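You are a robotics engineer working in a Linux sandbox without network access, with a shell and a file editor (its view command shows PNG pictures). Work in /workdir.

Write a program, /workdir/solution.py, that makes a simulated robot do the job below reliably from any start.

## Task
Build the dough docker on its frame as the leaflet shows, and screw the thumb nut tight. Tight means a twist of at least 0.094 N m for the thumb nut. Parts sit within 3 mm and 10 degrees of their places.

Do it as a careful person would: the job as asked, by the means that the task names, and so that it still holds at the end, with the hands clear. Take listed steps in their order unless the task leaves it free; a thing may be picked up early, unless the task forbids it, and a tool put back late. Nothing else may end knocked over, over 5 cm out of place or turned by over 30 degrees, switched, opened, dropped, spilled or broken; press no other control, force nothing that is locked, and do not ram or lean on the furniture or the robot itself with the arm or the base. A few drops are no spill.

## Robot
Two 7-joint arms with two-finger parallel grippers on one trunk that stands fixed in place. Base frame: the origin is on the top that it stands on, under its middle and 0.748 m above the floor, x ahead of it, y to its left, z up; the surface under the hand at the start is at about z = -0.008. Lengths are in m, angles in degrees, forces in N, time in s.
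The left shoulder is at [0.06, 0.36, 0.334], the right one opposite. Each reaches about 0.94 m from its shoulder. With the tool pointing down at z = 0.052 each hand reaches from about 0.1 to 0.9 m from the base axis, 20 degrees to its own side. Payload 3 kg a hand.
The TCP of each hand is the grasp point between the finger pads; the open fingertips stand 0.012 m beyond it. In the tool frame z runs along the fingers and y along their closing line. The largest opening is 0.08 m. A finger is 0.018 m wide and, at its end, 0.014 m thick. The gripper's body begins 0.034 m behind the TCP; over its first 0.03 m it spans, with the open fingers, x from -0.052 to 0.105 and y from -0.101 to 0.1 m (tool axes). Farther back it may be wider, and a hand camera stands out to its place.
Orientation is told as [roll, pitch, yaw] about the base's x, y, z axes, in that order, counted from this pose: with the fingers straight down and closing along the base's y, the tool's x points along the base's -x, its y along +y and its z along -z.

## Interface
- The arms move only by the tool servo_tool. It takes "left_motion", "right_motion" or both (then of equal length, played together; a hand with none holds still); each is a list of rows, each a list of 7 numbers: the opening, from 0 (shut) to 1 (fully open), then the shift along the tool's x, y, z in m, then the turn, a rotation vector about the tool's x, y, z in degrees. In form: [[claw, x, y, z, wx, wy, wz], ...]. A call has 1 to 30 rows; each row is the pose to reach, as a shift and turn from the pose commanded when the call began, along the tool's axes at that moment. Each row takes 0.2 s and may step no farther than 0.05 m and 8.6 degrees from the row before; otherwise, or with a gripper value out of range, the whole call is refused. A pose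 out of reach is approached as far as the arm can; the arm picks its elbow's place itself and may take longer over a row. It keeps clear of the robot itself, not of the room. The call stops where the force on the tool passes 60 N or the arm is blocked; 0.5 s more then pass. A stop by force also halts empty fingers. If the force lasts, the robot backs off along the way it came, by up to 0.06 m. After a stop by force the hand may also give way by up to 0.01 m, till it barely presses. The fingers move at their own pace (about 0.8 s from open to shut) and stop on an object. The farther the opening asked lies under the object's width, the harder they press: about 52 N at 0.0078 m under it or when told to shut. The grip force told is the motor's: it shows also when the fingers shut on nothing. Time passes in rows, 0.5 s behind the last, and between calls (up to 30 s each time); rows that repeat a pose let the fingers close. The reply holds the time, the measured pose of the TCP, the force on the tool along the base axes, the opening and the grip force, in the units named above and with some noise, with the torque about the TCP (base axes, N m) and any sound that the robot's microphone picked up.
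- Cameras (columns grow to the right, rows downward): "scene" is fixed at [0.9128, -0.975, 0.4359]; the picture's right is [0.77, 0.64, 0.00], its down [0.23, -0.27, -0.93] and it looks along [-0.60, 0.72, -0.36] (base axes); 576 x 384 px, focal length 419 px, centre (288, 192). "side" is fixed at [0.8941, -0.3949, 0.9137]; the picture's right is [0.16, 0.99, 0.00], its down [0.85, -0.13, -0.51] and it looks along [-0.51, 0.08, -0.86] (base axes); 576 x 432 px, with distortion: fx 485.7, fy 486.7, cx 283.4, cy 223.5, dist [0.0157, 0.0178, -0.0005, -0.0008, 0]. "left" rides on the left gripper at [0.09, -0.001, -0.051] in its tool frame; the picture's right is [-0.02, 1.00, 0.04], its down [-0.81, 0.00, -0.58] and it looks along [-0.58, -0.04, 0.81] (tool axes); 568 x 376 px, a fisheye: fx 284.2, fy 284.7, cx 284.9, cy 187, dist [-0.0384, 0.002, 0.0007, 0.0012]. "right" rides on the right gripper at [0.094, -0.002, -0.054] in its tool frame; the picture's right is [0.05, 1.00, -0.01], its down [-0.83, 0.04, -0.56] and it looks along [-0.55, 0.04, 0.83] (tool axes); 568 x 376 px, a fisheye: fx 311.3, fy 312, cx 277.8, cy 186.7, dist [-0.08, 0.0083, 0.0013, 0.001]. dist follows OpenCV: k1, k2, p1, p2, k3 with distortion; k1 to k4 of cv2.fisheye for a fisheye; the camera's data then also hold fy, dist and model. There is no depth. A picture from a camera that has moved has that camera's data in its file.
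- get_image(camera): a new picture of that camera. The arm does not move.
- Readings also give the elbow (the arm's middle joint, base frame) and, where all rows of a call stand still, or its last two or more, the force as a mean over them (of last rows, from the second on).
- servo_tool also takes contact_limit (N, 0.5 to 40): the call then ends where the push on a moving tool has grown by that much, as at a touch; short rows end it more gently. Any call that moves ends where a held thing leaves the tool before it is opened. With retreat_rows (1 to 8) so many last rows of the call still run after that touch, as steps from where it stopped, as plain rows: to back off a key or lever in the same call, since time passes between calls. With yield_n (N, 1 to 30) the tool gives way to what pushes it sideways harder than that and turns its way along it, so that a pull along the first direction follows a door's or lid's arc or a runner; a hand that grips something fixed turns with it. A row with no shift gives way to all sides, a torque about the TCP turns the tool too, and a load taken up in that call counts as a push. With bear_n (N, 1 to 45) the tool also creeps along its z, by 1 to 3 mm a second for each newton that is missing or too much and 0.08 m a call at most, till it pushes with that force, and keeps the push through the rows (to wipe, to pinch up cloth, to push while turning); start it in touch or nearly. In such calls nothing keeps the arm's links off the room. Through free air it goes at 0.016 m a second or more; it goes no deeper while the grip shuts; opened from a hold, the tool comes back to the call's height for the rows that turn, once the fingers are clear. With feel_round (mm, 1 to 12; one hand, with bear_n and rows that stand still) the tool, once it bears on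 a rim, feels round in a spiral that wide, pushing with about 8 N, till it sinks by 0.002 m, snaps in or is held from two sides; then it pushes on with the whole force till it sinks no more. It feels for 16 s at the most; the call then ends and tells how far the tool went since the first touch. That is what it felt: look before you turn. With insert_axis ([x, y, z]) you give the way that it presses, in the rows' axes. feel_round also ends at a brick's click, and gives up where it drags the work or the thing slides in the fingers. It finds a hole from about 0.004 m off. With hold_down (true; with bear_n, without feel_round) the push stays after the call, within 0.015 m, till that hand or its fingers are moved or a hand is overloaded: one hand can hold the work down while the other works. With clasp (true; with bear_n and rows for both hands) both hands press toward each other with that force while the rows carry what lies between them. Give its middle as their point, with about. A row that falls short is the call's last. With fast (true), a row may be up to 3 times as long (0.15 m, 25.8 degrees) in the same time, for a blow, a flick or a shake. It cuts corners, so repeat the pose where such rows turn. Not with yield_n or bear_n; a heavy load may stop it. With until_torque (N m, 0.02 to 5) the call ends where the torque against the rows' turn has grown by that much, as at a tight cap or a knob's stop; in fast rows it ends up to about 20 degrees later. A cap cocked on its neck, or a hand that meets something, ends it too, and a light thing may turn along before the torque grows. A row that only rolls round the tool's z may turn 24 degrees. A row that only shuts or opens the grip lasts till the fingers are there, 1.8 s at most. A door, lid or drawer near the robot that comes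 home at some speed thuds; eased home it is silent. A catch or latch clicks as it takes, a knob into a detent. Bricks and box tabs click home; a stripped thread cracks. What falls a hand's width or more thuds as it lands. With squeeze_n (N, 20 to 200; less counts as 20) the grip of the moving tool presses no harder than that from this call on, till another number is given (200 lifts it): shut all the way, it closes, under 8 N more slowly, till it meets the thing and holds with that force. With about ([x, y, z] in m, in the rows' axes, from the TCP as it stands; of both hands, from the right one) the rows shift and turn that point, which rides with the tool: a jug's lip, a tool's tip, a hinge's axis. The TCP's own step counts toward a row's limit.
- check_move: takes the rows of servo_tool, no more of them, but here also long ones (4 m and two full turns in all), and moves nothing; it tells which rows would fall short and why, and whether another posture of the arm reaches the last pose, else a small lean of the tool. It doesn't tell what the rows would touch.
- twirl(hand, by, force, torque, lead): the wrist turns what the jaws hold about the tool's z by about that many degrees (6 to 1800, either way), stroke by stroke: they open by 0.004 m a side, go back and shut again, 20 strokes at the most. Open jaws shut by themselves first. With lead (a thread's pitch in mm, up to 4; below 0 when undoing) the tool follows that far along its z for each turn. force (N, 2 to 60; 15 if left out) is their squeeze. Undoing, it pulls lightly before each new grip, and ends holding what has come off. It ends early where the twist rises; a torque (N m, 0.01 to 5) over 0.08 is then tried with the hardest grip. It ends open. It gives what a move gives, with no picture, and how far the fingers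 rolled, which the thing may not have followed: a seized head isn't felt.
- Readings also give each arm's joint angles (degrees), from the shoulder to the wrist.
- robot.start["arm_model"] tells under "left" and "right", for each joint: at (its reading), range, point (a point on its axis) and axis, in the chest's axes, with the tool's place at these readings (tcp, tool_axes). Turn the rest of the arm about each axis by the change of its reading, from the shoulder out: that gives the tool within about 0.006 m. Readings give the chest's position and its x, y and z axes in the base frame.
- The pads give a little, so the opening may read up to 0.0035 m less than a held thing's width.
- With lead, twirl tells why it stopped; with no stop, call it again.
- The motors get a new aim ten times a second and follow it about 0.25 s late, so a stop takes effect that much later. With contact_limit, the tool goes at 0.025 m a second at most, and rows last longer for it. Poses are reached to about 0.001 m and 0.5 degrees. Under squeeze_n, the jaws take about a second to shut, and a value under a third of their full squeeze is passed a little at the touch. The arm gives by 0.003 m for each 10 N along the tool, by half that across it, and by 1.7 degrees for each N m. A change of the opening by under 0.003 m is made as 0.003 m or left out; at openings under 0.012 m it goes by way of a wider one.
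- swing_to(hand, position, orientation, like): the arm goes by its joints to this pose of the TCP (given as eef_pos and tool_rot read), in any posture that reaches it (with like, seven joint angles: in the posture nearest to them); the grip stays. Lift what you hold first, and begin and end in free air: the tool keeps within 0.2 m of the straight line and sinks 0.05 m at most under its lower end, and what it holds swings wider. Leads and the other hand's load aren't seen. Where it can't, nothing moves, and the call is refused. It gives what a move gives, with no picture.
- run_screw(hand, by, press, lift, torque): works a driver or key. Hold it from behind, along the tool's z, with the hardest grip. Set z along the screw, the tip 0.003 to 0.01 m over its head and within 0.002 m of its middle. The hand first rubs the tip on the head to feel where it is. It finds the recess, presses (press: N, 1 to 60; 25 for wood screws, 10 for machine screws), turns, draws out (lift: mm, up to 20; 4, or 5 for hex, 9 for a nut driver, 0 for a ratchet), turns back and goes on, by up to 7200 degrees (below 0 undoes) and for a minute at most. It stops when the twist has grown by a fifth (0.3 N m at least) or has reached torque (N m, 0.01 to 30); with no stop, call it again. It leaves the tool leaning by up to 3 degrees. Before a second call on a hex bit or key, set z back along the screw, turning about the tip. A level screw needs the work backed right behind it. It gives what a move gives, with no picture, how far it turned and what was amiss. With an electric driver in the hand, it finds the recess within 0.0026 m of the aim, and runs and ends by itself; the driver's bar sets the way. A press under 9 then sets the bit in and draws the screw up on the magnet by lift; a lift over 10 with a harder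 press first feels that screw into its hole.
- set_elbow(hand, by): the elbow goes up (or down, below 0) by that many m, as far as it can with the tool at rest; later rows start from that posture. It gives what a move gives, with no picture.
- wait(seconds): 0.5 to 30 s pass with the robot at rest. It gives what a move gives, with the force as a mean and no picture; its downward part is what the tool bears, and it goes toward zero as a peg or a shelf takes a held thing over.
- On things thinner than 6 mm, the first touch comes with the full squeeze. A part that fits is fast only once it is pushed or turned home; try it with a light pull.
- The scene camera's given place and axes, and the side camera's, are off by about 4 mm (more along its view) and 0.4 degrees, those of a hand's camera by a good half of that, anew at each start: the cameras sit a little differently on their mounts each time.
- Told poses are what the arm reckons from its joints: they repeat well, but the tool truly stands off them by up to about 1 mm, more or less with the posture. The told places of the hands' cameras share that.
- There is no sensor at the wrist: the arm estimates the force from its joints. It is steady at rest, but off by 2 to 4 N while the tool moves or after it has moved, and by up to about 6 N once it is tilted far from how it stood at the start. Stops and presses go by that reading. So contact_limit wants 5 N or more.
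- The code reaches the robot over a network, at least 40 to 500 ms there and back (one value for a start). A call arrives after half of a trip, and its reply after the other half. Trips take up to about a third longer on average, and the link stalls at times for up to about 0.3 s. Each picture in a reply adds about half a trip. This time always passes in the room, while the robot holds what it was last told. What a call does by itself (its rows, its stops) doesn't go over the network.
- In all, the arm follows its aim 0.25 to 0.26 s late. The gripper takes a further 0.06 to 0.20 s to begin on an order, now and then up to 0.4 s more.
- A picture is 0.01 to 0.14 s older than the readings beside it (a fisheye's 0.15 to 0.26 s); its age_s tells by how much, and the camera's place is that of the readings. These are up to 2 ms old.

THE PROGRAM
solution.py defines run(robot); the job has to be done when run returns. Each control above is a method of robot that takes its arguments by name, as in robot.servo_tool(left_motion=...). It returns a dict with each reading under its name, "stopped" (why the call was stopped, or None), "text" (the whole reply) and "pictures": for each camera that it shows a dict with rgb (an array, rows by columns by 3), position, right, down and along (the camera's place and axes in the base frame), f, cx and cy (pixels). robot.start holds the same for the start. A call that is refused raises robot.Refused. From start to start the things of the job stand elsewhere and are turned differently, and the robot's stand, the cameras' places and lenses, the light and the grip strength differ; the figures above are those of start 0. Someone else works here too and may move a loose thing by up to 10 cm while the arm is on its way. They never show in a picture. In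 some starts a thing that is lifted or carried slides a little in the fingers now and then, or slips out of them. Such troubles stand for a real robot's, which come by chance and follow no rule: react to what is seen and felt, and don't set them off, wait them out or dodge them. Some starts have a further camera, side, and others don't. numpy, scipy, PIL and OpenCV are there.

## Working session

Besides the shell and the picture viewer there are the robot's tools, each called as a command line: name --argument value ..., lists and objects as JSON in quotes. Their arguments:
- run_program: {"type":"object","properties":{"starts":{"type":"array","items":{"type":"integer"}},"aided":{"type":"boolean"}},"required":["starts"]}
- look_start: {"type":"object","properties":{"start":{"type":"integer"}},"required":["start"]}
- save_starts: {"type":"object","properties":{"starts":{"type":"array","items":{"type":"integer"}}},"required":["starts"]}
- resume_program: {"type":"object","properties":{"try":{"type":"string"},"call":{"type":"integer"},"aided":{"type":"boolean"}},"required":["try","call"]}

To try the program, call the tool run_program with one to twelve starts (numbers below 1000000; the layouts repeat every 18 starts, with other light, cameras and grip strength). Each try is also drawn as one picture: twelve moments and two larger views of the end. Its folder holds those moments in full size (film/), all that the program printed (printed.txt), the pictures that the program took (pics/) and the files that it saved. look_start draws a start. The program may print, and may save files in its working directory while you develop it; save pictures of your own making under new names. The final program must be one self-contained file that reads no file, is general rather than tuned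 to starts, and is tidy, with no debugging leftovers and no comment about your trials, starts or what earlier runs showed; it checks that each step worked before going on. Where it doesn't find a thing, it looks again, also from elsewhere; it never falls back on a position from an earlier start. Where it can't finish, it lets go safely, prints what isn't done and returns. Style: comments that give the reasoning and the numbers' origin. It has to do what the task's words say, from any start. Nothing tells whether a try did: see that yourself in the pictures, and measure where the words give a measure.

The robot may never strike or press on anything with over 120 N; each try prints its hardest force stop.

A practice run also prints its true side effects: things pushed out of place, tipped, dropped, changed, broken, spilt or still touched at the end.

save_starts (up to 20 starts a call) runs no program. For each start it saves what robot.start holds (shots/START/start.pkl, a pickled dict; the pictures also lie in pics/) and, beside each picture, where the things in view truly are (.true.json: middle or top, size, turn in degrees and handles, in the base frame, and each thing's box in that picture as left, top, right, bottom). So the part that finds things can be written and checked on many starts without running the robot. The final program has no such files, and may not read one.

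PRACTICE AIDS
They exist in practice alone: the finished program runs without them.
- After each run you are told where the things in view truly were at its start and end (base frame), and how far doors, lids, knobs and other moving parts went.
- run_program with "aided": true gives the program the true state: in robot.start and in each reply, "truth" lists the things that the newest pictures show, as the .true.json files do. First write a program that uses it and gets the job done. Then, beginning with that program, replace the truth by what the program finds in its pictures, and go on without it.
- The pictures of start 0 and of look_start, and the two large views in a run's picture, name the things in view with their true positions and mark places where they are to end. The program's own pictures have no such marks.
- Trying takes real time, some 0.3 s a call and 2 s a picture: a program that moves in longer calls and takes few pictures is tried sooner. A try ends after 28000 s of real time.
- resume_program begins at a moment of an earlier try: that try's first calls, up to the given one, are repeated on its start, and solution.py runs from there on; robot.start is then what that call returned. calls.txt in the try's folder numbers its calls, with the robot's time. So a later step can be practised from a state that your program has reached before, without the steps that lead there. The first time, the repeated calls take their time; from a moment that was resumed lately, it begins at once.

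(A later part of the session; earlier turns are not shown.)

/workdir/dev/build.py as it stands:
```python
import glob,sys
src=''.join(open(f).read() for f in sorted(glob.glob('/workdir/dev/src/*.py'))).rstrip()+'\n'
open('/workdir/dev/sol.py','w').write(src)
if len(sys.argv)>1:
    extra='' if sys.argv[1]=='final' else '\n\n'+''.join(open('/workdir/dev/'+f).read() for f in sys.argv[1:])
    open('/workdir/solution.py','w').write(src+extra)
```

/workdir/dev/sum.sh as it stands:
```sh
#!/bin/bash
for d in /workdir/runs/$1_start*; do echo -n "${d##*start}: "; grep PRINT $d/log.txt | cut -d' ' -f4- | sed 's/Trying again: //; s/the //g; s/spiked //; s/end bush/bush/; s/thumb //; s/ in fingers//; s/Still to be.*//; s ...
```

run_program --starts '[305,307,309]' --aided true

```text
start 305: the program crashed; ended at 118 s after 66 calls; force stops 0; side effects: pricker bush is still touched; picture: runs/037_start305/film.png
truly, at the start (base frame, m): end bush middle [0.595, -0.143, -0.002], turned 83.0 degrees; spiked disc middle [0.217, 0.017, 0.0], turned -38.0 degrees; spacer middle [0.44, -0.44, -0.001], turned -106.0 degrees; spiked disc middle [0.351, -0.105, 0.0], turned 17.0 degrees; spacer middle [0.646, -0.39, -0.001], turned 107.0 degrees; spiked disc middle [0.146, -0.106, 0.0], turned 116.0 degrees; spacer middle [0.427, -0.138, -0.001], turned 108.0 degrees; spiked disc middle [0.462, -0.055, 0.0], turned 149.0 degrees; spacer middle [0.473, -0.401, -0.001], turned 38.0 degrees; spiked disc middle [0.317, -0.26, 0.0], turned -135.0 degrees; spacer middle [0.707, -0.296, -0.001], turned -99.0 degrees; spiked disc middle [0.194, -0.349, 0.0], turned -124.0 degrees; end bush middle [0.558, -0.324, -0.002], turned -132.0 degrees; thumb nut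 middle [0.563, -0.195, 0.005], turned -3.0 degrees; leaflet middle [0.664, 0.037, 0.119], turned -48.0 degrees; docker frame middle [0.463, -0.223, 0.09], turned -39.0 degrees
truly, at the end (base frame, m): end bush middle [0.595, -0.144, 0.058], turned 83.0 degrees; spiked disc middle [0.217, 0.017, 0.0], turned -38.0 degrees; spacer middle [0.44, -0.44, -0.001], turned -106.0 degrees; spiked disc middle [0.351, -0.105, 0.0], turned 17.0 degrees; spacer middle [0.646, -0.39, -0.001], turned 107.0 degrees; spiked disc middle [0.146, -0.106, 0.0], turned 116.0 degrees; spacer middle [0.427, -0.138, -0.001], turned 108.0 degrees; spiked disc middle [0.462, -0.055, 0.0], turned 149.0 degrees; spacer middle [0.473, -0.401, -0.001], turned 38.0 degrees; spiked disc middle [0.317, -0.26, 0.0], turned -135.0 degrees; spacer middle [0.707, -0.296, -0.001], turned -99.0 degrees; spiked disc middle [0.194, -0.349, 0.0], turned -124.0 degrees; end bush middle [0.558, -0.324, -0.002], turned -132.0 degrees; thumb nut middle [0.563, -0.195, 0.005], turned -3.0 degrees; docker frame middle [0.463, -0.223, 0.09], turned -39.0 degrees; leaflet middle [0.664, 0.037, 0.119], turned -48.0 degrees
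Traceback (most recent call last):
  File "solution.py", line 1900, in run
    try: _run(Spy(robot))
         ~~~~^^^^^^^^^^^^
  File "solution.py", line 1769, in run
    builder.build()
    ~~~~~~~~~~~~~^^
  File "solution.py", line 1920, in build
    spot, yaw = next((sp, y) for sp in s.free_spots(arm) for y in arm.easy_yaw(sp) + rng.permutation([0, 30, -30, 60, -60, 90, -90]) if ok([grip_pose(sp + d * heading(y), y, p) for p in (-30, 0, 43, s.held.pitch) for d in (0, -.04)], op))
                ~~~~^^^^^^^^^^^^^^^^^^^^^^^^^^^^^^^^^^^^^^^^^^^^^^^^^^^^^^^^^^^^^^^^^^^^^^^^^^^^^^^^^^^^^^^^^^^^^^^^^^^^^^^^^^^^^^^^^^^^^^^^^^^^^^^^^^^^^^^^^^^^^^^^^^^^^^^^^^^^^^^^^^^^^^^^^^^^^^^^^^^^^^^^^^^^^^^^^^^^^^^^^^^^^^^^^^^^^^^^^^
  File "solution.py", line 1920, in <genexpr>
    spot, yaw = next((sp, y) for sp in s.free_spots(arm) for y in arm.easy_yaw(sp) + rng.permutation([0, 30, -30, 60, -60, 90, -90]) if ok([grip_pose(sp + d * heading(y), y, p) for p in (-30, 0, 43, s.held.pitch) for d in (0, -.04)], op))
                                                                                                                                        ~~^^^^^^^^^^^^^^^^^^^^^^^^^^^^^^^^^^^^^^^^^^^^^^^^^^^^^^^^^^^^^^^^^^^^^^^^^^^^^^^^^^^^^^^^^^^^^^^^^^^
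  File "solution.py", line 1911, in ok
    def ok(p, op): return arm.may_reach(np.array(p)).all() and clearance(room.obstacles(), arm, np.array(p), op).min() > .012 and arm.bends(np.array(p))[0][:, 1].max() < 150
                                                                         ~~~~~~~~~~~~~~^^
TypeError: Room.obstacles() missing 1 required positional argument: 'arm'

start 307: the program crashed; ended at 120 s after 68 calls; force stops 0; side effects: pricker bush is still touched; picture: runs/037_start307/film.png
truly, at the start (base frame, m): end bush middle [0.175, 0.117, 0.002], turned -107.0 degrees; spiked disc middle [0.725, 0.427, 0.003], turned -64.0 degrees; spacer middle [0.313, 0.014, 0.003], turned -180.0 degrees; spiked disc middle [0.519, 0.343, 0.003], turned 88.0 degrees; spacer middle [0.103, 0.168, 0.003], turned 31.0 degrees; spiked disc middle [0.531, 0.244, 0.003], turned -141.0 degrees; spacer middle [0.246, -0.014, 0.003], turned 170.0 degrees; spiked disc middle [0.661, 0.165, 0.003], turned 172.0 degrees; spacer middle [0.293, 0.332, 0.003], turned -70.0 degrees; spiked disc middle [0.466, 0.457, 0.003], turned -84.0 degrees; spacer middle [0.248, 0.248, 0.003], turned -169.0 degrees; spiked disc middle [0.316, 0.253, 0.003], turned -135.0 degrees; end bush middle [0.446, 0.07, 0.002], turned -150.0 degrees; thumb nut middle [0.579, 0.321, 0.008], turned -76.0 degrees; leaflet middle [0.525, -0.121, 0.13], turned -150.0 degrees; docker frame middle [0.337, 0.117, 0.091], turned -141.0 degrees
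truly, at the end (base frame, m): end bush middle [0.175, 0.117, 0.002], turned -107.0 degrees; spiked disc middle [0.725, 0.427, 0.003], turned -64.0 degrees; spacer middle [0.313, 0.014, 0.003], turned -180.0 degrees; spiked disc middle [0.519, 0.343, 0.003], turned 88.0 degrees; spacer middle [0.103, 0.168, 0.003], turned 31.0 degrees; spiked disc middle [0.531, 0.244, 0.003], turned -141.0 degrees; spacer middle [0.246, -0.014, 0.003], turned 170.0 degrees; spiked disc middle [0.661, 0.165, 0.003], turned 172.0 degrees; spacer middle [0.293, 0.332, 0.003], turned -70.0 degrees; spiked disc middle [0.466, 0.457, 0.003], turned -84.0 degrees; spacer middle [0.248, 0.248, 0.003], turned -169.0 degrees; spiked disc middle [0.316, 0.253, 0.003], turned -135.0 degrees; end bush middle [0.446, 0.07, 0.061], turned -150.0 degrees; thumb nut middle [0.579, 0.321, 0.008], turned -76.0 degrees; docker frame middle [0.337, 0.117, 0.091], turned -141.0 degrees; leaflet middle [0.525, -0.121, 0.13], turned -150.0 degrees
Traceback (most recent call last):
  File "solution.py", line 1900, in run
    try: _run(Spy(robot))
         ~~~~^^^^^^^^^^^^
  File "solution.py", line 1769, in run
    builder.build()
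    ~~~~~~~~~~~~~^^
  File "solution.py", line 1920, in build
    spot, yaw = next((sp, y) for sp in s.free_spots(arm) for y in arm.easy_yaw(sp) + rng.permutation([0, 30, -30, 60, -60, 90, -90]) if ok([grip_pose(sp + d * heading(y), y, p) for p in (-30, 0, 43, s.held.pitch) for d in (0, -.04)], op))
                ~~~~^^^^^^^^^^^^^^^^^^^^^^^^^^^^^^^^^^^^^^^^^^^^^^^^^^^^^^^^^^^^^^^^^^^^^^^^^^^^^^^^^^^^^^^^^^^^^^^^^^^^^^^^^^^^^^^^^^^^^^^^^^^^^^^^^^^^^^^^^^^^^^^^^^^^^^^^^^^^^^^^^^^^^^^^^^^^^^^^^^^^^^^^^^^^^^^^^^^^^^^^^^^^^^^^^^^^^^^^^^
  File "solution.py", line 1920, in <genexpr>
    spot, yaw = next((sp, y) for sp in s.free_spots(arm) for y in arm.easy_yaw(sp) + rng.permutation([0, 30, -30, 60, -60, 90, -90]) if ok([grip_pose(sp + d * heading(y), y, p) for p in (-30, 0, 43, s.held.pitch) for d in (0, -.04)], op))
                                                                                                                                        ~~^^^^^^^^^^^^^^^^^^^^^^^^^^^^^^^^^^^^^^^^^^^^^^^^^^^^^^^^^^^^^^^^^^^^^^^^^^^^^^^^^^^^^^^^^^^^^^^^^^^
  File "solution.py", line 1911, in ok
    def ok(p, op): return arm.may_reach(np.array(p)).all() and clearance(room.obstacles(), arm, np.array(p), op).min() > .012 and arm.bends(np.array(p))[0][:, 1].max() < 150
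                                                                         ~~~~~~~~~~~~~~^^
TypeError: Room.obstacles() missing 1 required positional argument: 'arm'

start 309: the program crashed; ended at 132 s after 64 calls; force stops 0; side effects: pricker bush is still touched; picture: runs/037_start309/film.png
truly, at the start (base frame, m): end bush middle [0.218, 0.135, -0.001], turned 149.0 degrees; spiked disc middle [0.645, 0.457, 0.0], turned -118.0 degrees; spacer middle [0.367, 0.244, 0.0], turned -59.0 degrees; spiked disc middle [0.683, 0.282, 0.0], turned 159.0 degrees; spacer middle [0.373, 0.058, 0.0], turned 126.0 degrees; spiked disc middle [0.54, 0.26, 0.0], turned -165.0 degrees; spacer middle [0.408, 0.103, 0.0], turned 130.0 degrees; spiked disc middle [0.58, 0.178, 0.0], turned -57.0 degrees; spacer middle [0.299, 0.224, 0.0], turned -132.0 degrees; spiked disc middle [0.333, 0.323, 0.0], turned -47.0 degrees; spacer middle [0.109, 0.135, 0.0], turned -137.0 degrees; spiked disc middle [0.431, 0.426, 0.0], turned -50.0 degrees; end bush middle [0.275, 0.01, -0.001], turned 23.0 degrees; thumb nut middle [0.182, 0.186, 0.006], turned 114.0 degrees; leaflet middle [0.61, -0.101, 0.118], turned -141.0 degrees; docker frame middle [0.362, 0.139, 0.088], turned -138.0 degrees
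truly, at the end (base frame, m): end bush middle [0.218, 0.135, -0.001], turned 149.0 degrees; spiked disc middle [0.645, 0.457, 0.0], turned -118.0 degrees; spacer middle [0.367, 0.244, 0.0], turned -59.0 degrees; spiked disc middle [0.683, 0.282, 0.0], turned 159.0 degrees; spacer middle [0.373, 0.058, 0.0], turned 126.0 degrees; spiked disc middle [0.54, 0.26, 0.0], turned -165.0 degrees; spacer middle [0.408, 0.103, 0.0], turned 130.0 degrees; spiked disc middle [0.58, 0.178, 0.0], turned -57.0 degrees; spacer middle [0.299, 0.224, 0.0], turned -132.0 degrees; spiked disc middle [0.333, 0.323, 0.0], turned -47.0 degrees; spacer middle [0.109, 0.135, 0.0], turned -137.0 degrees; spiked disc middle [0.431, 0.426, 0.0], turned -50.0 degrees; end bush middle [0.275, 0.011, 0.059], turned 23.0 degrees; thumb nut middle [0.182, 0.186, 0.006], turned 114.0 degrees; docker frame middle [0.362, 0.139, 0.088], turned -138.0 degrees; leaflet middle [0.61, -0.101, 0.118], turned -141.0 degrees
Traceback (most recent call last):
  File "solution.py", line 1900, in run
    try: _run(Spy(robot))
         ~~~~^^^^^^^^^^^^
  File "solution.py", line 1769, in run
    builder.build()
    ~~~~~~~~~~~~~^^
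  File "solution.py", line 1920, in build
    spot, yaw = next((sp, y) for sp in s.free_spots(arm) for y in arm.easy_yaw(sp) + rng.permutation([0, 30, -30, 60, -60, 90, -90]) if ok([grip_pose(sp + d * heading(y), y, p) for p in (-30, 0, 43, s.held.pitch) for d in (0, -.04)], op))
                ~~~~^^^^^^^^^^^^^^^^^^^^^^^^^^^^^^^^^^^^^^^^^^^^^^^^^^^^^^^^^^^^^^^^^^^^^^^^^^^^^^^^^^^^^^^^^^^^^^^^^^^^^^^^^^^^^^^^^^^^^^^^^^^^^^^^^^^^^^^^^^^^^^^^^^^^^^^^^^^^^^^^^^^^^^^^^^^^^^^^^^^^^^^^^^^^^^^^^^^^^^^^^^^^^^^^^^^^^^^^^^
  File "solution.py", line 1920, in <genexpr>
    spot, yaw = next((sp, y) for sp in s.free_spots(arm) for y in arm.easy_yaw(sp) + rng.permutation([0, 30, -30, 60, -60, 90, -90]) if ok([grip_pose(sp + d * heading(y), y, p) for p in (-30, 0, 43, s.held.pitch) for d in (0, -.04)], op))
                                                                                                                                        ~~^^^^^^^^^^^^^^^^^^^^^^^^^^^^^^^^^^^^^^^^^^^^^^^^^^^^^^^^^^^^^^^^^^^^^^^^^^^^^^^^^^^^^^^^^^^^^^^^^^^
  File "solution.py", line 1911, in ok
    def ok(p, op): return arm.may_reach(np.array(p)).all() and clearance(room.obstacles(), arm, np.array(p), op).min() > .012 and arm.bends(np.array(p))[0][:, 1].max() < 150
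                                                                         ~~~~~~~~~~~~~~^^
TypeError: Room.obstacles() missing 1 required positional argument: 'arm'
```

```bash
cd /workdir/dev; python3 build.py final; ./sum.sh 037; for s in 305 307 309; do grep -h "ADD\|TILT\|PRINT\|stacked" ../runs/037_start$s/log.txt | awk '{print $3=="part" ? "T" : $3=="stacked" ? "S" : $3=="ADD" ? "|"$NF : "P"}' | tr '\n' ' '; echo; done
```

```text
305: 3
307: 3
309: 1
```

```bash
cd /workdir/dev; cat x_tip3.py; ls; diff -r src src_bak8
```

```text
import os
def build(s):
    s.survey(.38); arm = s.arms[0]; room = s.room; rng = np.random.default_rng(int(abs(room.frame.foot[0]) * 1e6))
    def ok(p, op): return arm.may_reach(np.array(p)).all() and clearance(room.obstacles(), arm, np.array(p), op).min() > .012 and arm.bends(np.array(p))[0][:, 1].max() < 150
    done = []
    for kind, n, low in ((BUSH, 1, -31), (BUSH, 1, -31), (SPACER, 1, -25), (SPACER, 1, -25)):
        part = min((p for p in room.loose if p.kind is kind and p not in done), key=lambda p: abs(level_distance(p.place, arm.shoulder) - .55), default=None)
        if part is None: continue
        try: s.pick(part)
        except Retry: continue
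        if s.held.arm is not arm: s.set_down(); continue
        op = opening_for(kind)
        spot, yaw = next((sp, y) for sp in s.free_spots(arm) for y in arm.easy_yaw(sp) + rng.permutation([0, 30, -30, 60, -60, 90, -90]) if ok([grip_pose(sp + d * heading(y), y, p) for p in (-30, 0, 43, s.held.pitch) for d in (0, -.04)], op))
        g = grip_pose(spot, yaw, s.held.pitch); assert s.travel(arm, hover_over(g)); s.lower_hand(arm, raised(g, .001)); s.let_go(); s.go(arm, hover_over(g))
        for i in range(n):
            g = grip_pose(spot, yaw, 43); s.travel(arm, hover_over(g)); t = near_truth(arm.look(), kind.name, spot); spot = at_height(t['centre'], room.table_z) if t else spot
            g = grip_pose(spot, yaw, 43); s.lower_hand(arm, g); arm.set_fingers(0, squeeze_n=30); s.go(arm, hover_over(g))
            g = grip_pose(spot, yaw, low); s.go(arm, hover_over(g)); s.lower_hand(arm, raised(g, .001)); arm.set_fingers(op); s.go(arm, hover_over(g))
        t = near_truth(arm.look(), kind.name, spot); builtins.print(kind.name, t and t['tilt'], end='; ')
        done.append(Part(kind, at_height(t['centre'], room.table_z) if t else spot)); room.loose.append(done[-1])
    for p in list(room.loose):
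        if p in done: room.loose.remove(p)
        elif p.kind is SPACER: p.attempts = 9
    s.park(arm)
    for kind in (BUSH, SPACER, BUSH, SPACER): s.add(kind)
Builder.build = build

_ho = holds_on; MODE = {}
def holds_on(room, part, pitch):
    hs = _ho(room, part, pitch)
    if not part.tilt or part.laid: return hs
    face = MODE.setdefault(part, (len(MODE) + (room.frame.foot[1] > 0)) % 2)
    return [h for h in hs if (h[2] == 60) == face and h[1] > (.002 if face else .005)]
a0.txt
a1.txt
base.py
build.py
cam.py
close.py
dbg.py
e1.py
e2.py
e3.py
e4.py
ed.py
f1.py
f2.py
f3.py
f4.py
fk.py
lg.sh
lint.py
mont.py
padfit.py
rec.py
rect.py
show.py
sol.py
src
src_bak1
src_bak2
src_bak3
src_bak4
src_bak5
src_bak6
src_bak7
src_bak8
state.py
stats.py
sum.sh
surveys.py
t_185.py
t_185b.py
t_185c.py
t_301.py
t_411.py
t_411b.py
t_b.py
t_body.py
t_body2.py
t_body3.py
t_col.py
t_col2.py
t_col3.py
t_d.py
t_edge0.py
t_edge1.py
t_edge2.py
t_edge3.py
t_el.py
t_el2.py
t_f.py
t_find.py
t_fr.py
t_hard.py
t_lag.py
t_lf.py
t_map.py
t_mc.py
t_mc2.py
t_mc3.py
t_mem.py
t_mount.py
t_near.py
t_nogrip.py
t_np.py
t_nut.py
t_nut2.py
t_pads.py
t_parts.py
t_plan.py
t_plan2.py
t_plan3.py
t_plan4.py
t_plan5.py
t_route.py
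t_sd.py
t_sight.py
t_st.py
t_start.py
t_sv.py
t_sweep.py
t_tight.py
t_tip.py
t_tip2.py
t_tip3.py
t_tip4.py
t_tip5.py
t_tip6.py
t_tz.py
t_wall0.py
truth.py
truthroom.py
v1.py
v2.py
v3.py
v4.py
x_body.py
x_elbow.py
x_nut.py
x_nutback.py
x_phase.py
x_range.py
x_short.py
x_survey.py
x_tip.py
x_tip2.py
x_tip3.py
diff -r src/70_room.py src_bak8/70_room.py
219d218
<     shorts = (0.0, 0.003, 0.006) if pitch else (0.0,)
221,223c220
<         holds = [(180 * (pitch <= 0), (90 - abs(pitch - laying_lean(part, pitch))) / 2),
<                  (90, 60), (-90, 60)]       # by its faces it is not righted, but at least brought into the open
<         return [(part.turn + turn, short, cost) for turn, cost in holds for short in shorts]
---
>         return [(part.turn + 180 * (pitch <= 0), 0.0, (90 - abs(pitch - laying_lean(part, pitch))) / 2)]
224a222
>         shorts = (0.0, 0.003, 0.006) if pitch else (0.0,)
diff -r src/80_job.py src_bak8/80_job.py
260,261c260,261
<         """Whether the fingers stand at the part's width. The pads give by up to 3.5 mm, a leaning
<         pad may sink in between a disc's spikes, and a tilted part may be held by its faces."""
---
>         """Whether the fingers stand at the part's width. The pads give by up to 3.5 mm,
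>         and a leaning pad may sink in between a disc's spikes."""
263c263
<         least = kind.height if self.held.source[0].tilt else 2 * kind.face if self.held.pitch else kind.gripped
---
>         least = 2 * kind.face if self.held.pitch else kind.gripped
```

```bash
cd /workdir/dev; sed -i 's/room.obstacles(), arm/room.obstacles(arm), arm/' x_tip3.py; grep -n "def obstacles" -A12 src/70_room.py; grep -n "def clearance" -A6 src/*.py; python3 build.py dbg.py x_tip3.py; cat dbg.py
```

```text
75:    def obstacles(self, arm, wanted=None):
76-        """The centres and radii of all those balls, and of such round the other arm's shoulder and round
77-        every loose part but the wanted one. The robot guards that shoulder itself, so for a part
78-        that is hard to get the hand may try nearer to it."""
79-        rims = [(part.place + self.frame.scale * (part.kind.radius * heading(np.arange(0, 360, 20))
80-                                                  + part.kind.height * UP), 0.001)
81-                for part in self.loose if part is not wanted]
82-        shoulder = [arm.shoulder * [1, -1, 1]], 0.16 - 0.02 * (wanted.attempts // 2 if wanted else 0)
83-        groups = [*self.fixtures(), *rims, shoulder]
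84-        return (np.vstack([centres for centres, _ in groups]),
85-                np.hstack([np.full(len(centres), radius) for centres, radius in groups]))
86-
87-    def note_parts(self, views):
src/70_room.py:109:def clearance(obstacles, arm, poses, opening, loaded=False):
src/70_room.py-110-    """For each pose, the least room between the arm and an obstacle (15 mm at most)."""
src/70_room.py-111-    points, margins = obstacles
src/70_room.py-112-    inner = opening / 2
src/70_room.py-113-    fingers = np.array([[(-0.009, inner, -0.006), (0.009, inner + 0.015, FINGERTIP)],
src/70_room.py-114-                        [(-0.011, inner, -0.034), (0.011, inner + 0.029, -0.006)]])
src/70_room.py-115-    load = np.array([[(-inner, -inner / 2, 0), (inner, inner / 2, FINGERTIP)]])
# ---- dev only: logging ----
import pickle, time, traceback, builtins
np.set_printoptions(precision=1, suppress=True, linewidth=200)
LOG = open('log.txt', 'w'); STATE = {'truth': None, 'n': 0, 't': 0, 'calls': 0}
class REC:
    f = open('rec.pkl', 'wb')
    def append(r): pickle.dump(r, REC.f); REC.f.flush()
def log(*a): builtins.print('[%d %.0f]' % (STATE['calls'], STATE['t']), *a, file=LOG, flush=True)
def print(*a):
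    if 'again' not in a[0]: builtins.print(*a)
    log('PRINT', *a)
def mm(v): return np.asarray(v) * 1e3
class Spy:
    def __init__(s, r): s.r = r; s.start = r.start; s.Refused = r.Refused
    def __getattr__(s, name):
        f = getattr(s.r, name)
        def g(**k):
            try: o = f(**k)
            except s.Refused as e: log('  REFUSED', name, str(e)[:300]); STATE['calls'] += 1; raise
            STATE['calls'] += 1; STATE['t'] = o.get('t', STATE['t'])
            if name == 'get_image': STATE['truth'] = o.get('truth')
            if name == 'check_move':
                if 'every row' not in o['text']: log('  check', o['text'][:230].replace('\n', ' '))
            elif name != 'get_image':
                extra = [l for l in o['text'].split('\n') if l and not l.startswith(('left', 'right', 'chest', 't:'))]
                side = k.get('hand') or ('left' if 'left_motion' in k else 'right')
                opts = {a: b for a, b in k.items() if 'motion' not in a}
                sh = np.array([.06, .36 * (1 if side == 'left' else -1), .334]); e = abs((np.array(o[side + '_elbow']) - sh) @ heading(bearing(np.array(o[side + '_eef_pos']) - .207 * tool_axes(*o[side + '_tool_rot'][::-1])[:, 2] - sh) + 90))
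                STATE['elbow'] = max(STATE.get('elbow', (0,)), (round(float(e), 3), STATE['calls']))
                if e > .08: log('  ELBOW', side, round(e, 3), o[side + '_joint angles'])
                if name == 'swing_to' and not o['stopped']: log('  swing' + ('' if abs(o[side + '_joint angles'][2]) < 5 else ' BAD %s %s' % (o[side + '_joint angles'], np.array(k['like']))))
                elif o['stopped'] or name != 'servo_tool' or any('heard' in l for l in extra) or 'bear_n' in k:
                    log(' ', name, opts, mm(o[side + '_eef_pos']), 'F', o[side + '_force'], 'T', o[side + '_ft_torque'], 'w', o[side + '_grip_width'], *([[k for k in o if 'rolled' in k]] if name == 'twirl' else []), 'touch' if 'as much as was asked' in str(o['stopped']) else ' | '.join(extra)[:400])
            if name == 'twirl' and 'fingers rolled' not in o: o['fingers rolled'] = float(o['text'].split('fingers rolled:')[1].split()[0])
            return o
        return g
_View = View.__init__
def _vi(s, picture, tcp=None, tool=None):
    _View(s, picture, tcp, tool); s.picture = picture; s.truth = STATE['truth']; s.opening = s.offset = None; s.call = STATE['calls']
View.__init__ = _vi
_hv = hand_view
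def hand_view(picture, tcp, tool, opening, offset):
    v = _hv(picture, tcp, tool, opening, offset); v.opening = opening; v.offset = offset; return v
def pack(a):
    if isinstance(a, View): return ('VIEW', a.picture, a.tcp, a.tool, a.opening, a.offset, a.truth, a.call)
    if isinstance(a, list): return [pack(b) for b in a]
    if isinstance(a, np.ndarray): return a.copy()
    if isinstance(a, Kind): return ('KIND', a.name)
    if isinstance(a, (Part, Frame, Fit)): return (type(a).__name__, {k: [] if k == 'tried' else pack(v) for k, v in vars(a).items()})
    return a
def near_truth(view, name, place):
    ts = [t for t in view.truth or [] if t['name'] == name]
    return min(ts, key=lambda t: np.linalg.norm(np.array(t['centre']) - place)) if ts else None
def spy_fn(name):
    f = globals()[name]
    def g(*a):
        rec = pack(list(a)); r = f(*a); REC.append((name, rec, pack(r)))
        v = a[0][-1] if isinstance(a[0], list) else a[0]; more = ''
        if name in ('measure_part', 'measure_held', 'measure_stacked', 'measure_nut'):
            kind = a[1].kind if name == 'measure_part' else NUT if name == 'measure_nut' else a[1]; t = near_truth(v, kind.name, r.place + kind.height / 2 * UP); more = kind.name
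            if t: more += ' true-fit %s tilt %s' % (mm(at_height(t['centre'], t['foot_top_z'][0]) - r.place), t['tilt']) + (' dyaw %.1f' % wrap(t['yaw'] - bearing(r.axes[:, 0]) + 15 * (name == 'measure_held'), 30) if kind is DISC else '')
        if name == 'measure_part' and slope(r.axes) > 5: more += ' TILT %.0f %.0f' % (slope(r.axes), bearing(r.axes[:, 1]) - 90)
        if name == 'measure_held': more += ' exp %s got %s rot %s' % (mm(a[2]), mm((r.place - v.tcp) @ v.tool), Rotation.from_matrix((v.tool @ TOOL_DOWN).T @ r.axes).as_rotvec(degrees=True))
        if name == 'measure_nut':
            fr = near_truth(v, 'docker frame', r.place); more += ' depth %.1f' % mm(a[1].tip[2] - r.place[2])
            if t and fr: more += ' TRUE depth %.1f yaw %s frame yaw %s tilt %s' % (mm(fr['foot_top_z'][1] - t['foot_top_z'][0]), t['yaw'], fr['yaw'], fr['tilt'])
        if name == 'measure_stacked': more += ' dz %.1f yaw %.1f' % (mm(r.place[2] - a[3]), wrap(bearing(r.axes[:, 0]) - a[2].yaw, 30))
        if name in ('measure_frame', 'measure_tip'):
            t = near_truth(v, 'docker frame', r.place)
            if t:
                k = t['size'][0] / .2105; more = 'true-fit %s k %.3f dyaw %.1f tilt %s' % (mm(at_height(np.array(t['centre']) - heading(t['yaw']) * .0958 * k, t['foot_top_z'][1] - (name == 'measure_frame') * .176 * k) - r.place), k, wrap(t['yaw'] - bearing(r.axes[:, 0])) * (name == 'measure_frame'), t['tilt'])
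        log(name[8:], mm(r.place), 'k %.3f share %.2f' % (r.scale, r.share), more)
        return r
    globals()[name] = g
for _n in [n for n in list(globals()) if n.startswith('measure_')]: spy_fn(_n)
_np = Room.note_parts
def _note(s, views, *a):
    before = list(s.loose); REC.append(('note_parts', pack([views, s.frame, before, s.stacked]), (s.table_z, s.leaflet, s.wall))); r = _np(s, views, *a)
    for p in s.loose:
        if p not in before:
            ts = [t for t in (near_truth(v, p.kind.name, p.place) for v in views) if t]
            e = min([level_distance(t['centre'], p.place) for t in ts], default=9)
            if before or e > .01: log('  new', p.kind.name, mm(p.place[:2]), 'err %.0f' % mm(e))
    for p in before:
        if p not in s.loose: log('  gone', p.kind.name, mm(p.place[:2]))
    if not before: log('  parts', [sum(p.kind is k for p in s.loose) for k in KINDS])
    return r
Room.note_parts = _note
_reach = Builder.reach
def _r(s, part):
    g = _reach(s, part); arm, grip = g.arm, g.pose
    log('reach', part.kind.name, arm.side, mm(grip[:3]), grip[3:], 'aside %.0f spare %.1f' % (mm(g.opening - opening_for(part.kind)) / 2, mm(clearance(s.room.obstacles(arm, part), arm, np.linspace(grip, hover_over(grip), 5), g.opening).min())))
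    return g
Builder.reach = _r
_mv = Arm.move
def _m(s, *p, **k):
    r = _mv(s, *p, **k); e = s.tcp - p[-1][:3]
    if not s.stopped and (not r or np.linalg.norm(e) > .004): log('  SHORT', r, mm(e), s.joints)
    return r
Arm.move = _m
_add = Builder.add
def _a(s, kind):
    log('ADD', len(s.room.stacked), kind.name)
    st = dict(vars(s)); st.pop('robot'); st['overview'] = [pack(v) for v in s.overview]
    rs = [a.robot for a in s.arms]
    for a in s.arms: a.robot = None
    STATES[STATE['calls']] = dumps(st)
    for a, r in zip(s.arms, rs): a.robot = r
    pickle.dump(STATES, open('states.pkl', 'wb'))
    return _add(s, kind)
Builder.add = _a
STATES = {}
import io
class P(pickle.Pickler):
    def persistent_id(s, o):
        if isinstance(o, Kind): return ('K', o.name)
        if isinstance(o, type) and o.__name__ in ('Arm', 'Room', 'Part', 'Frame', 'Hold', 'Fit', 'Grip'): return ('C', o.__name__)
        if isinstance(o, list) and o and isinstance(o[0], tuple) and o[0][0:1] == ('VIEW',): STATES['overview'] = o; return ('O', '')
def dumps(o):
    b = io.BytesIO(); P(b).dump(o); return b.getvalue()
_run = run
def run(robot):
    t0 = time.time()
    try: _run(Spy(robot))
    except Exception: log(traceback.format_exc()); raise
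    finally:
        log('worst elbow', STATE.get('elbow')); log('END real %.0f cpu %.0f MB %d' % (time.time() - t0, time.process_time(), __import__('resource').getrusage(0).ru_maxrss / 1024))
_lu = Builder.line_up
def _l(s):
    m = _lu(s); STATE['meeting'] = m; a = s.held.arm; log('over', mm((a.tcp - m[:3]) @ a.tool)); return m
Builder.line_up = _l
```

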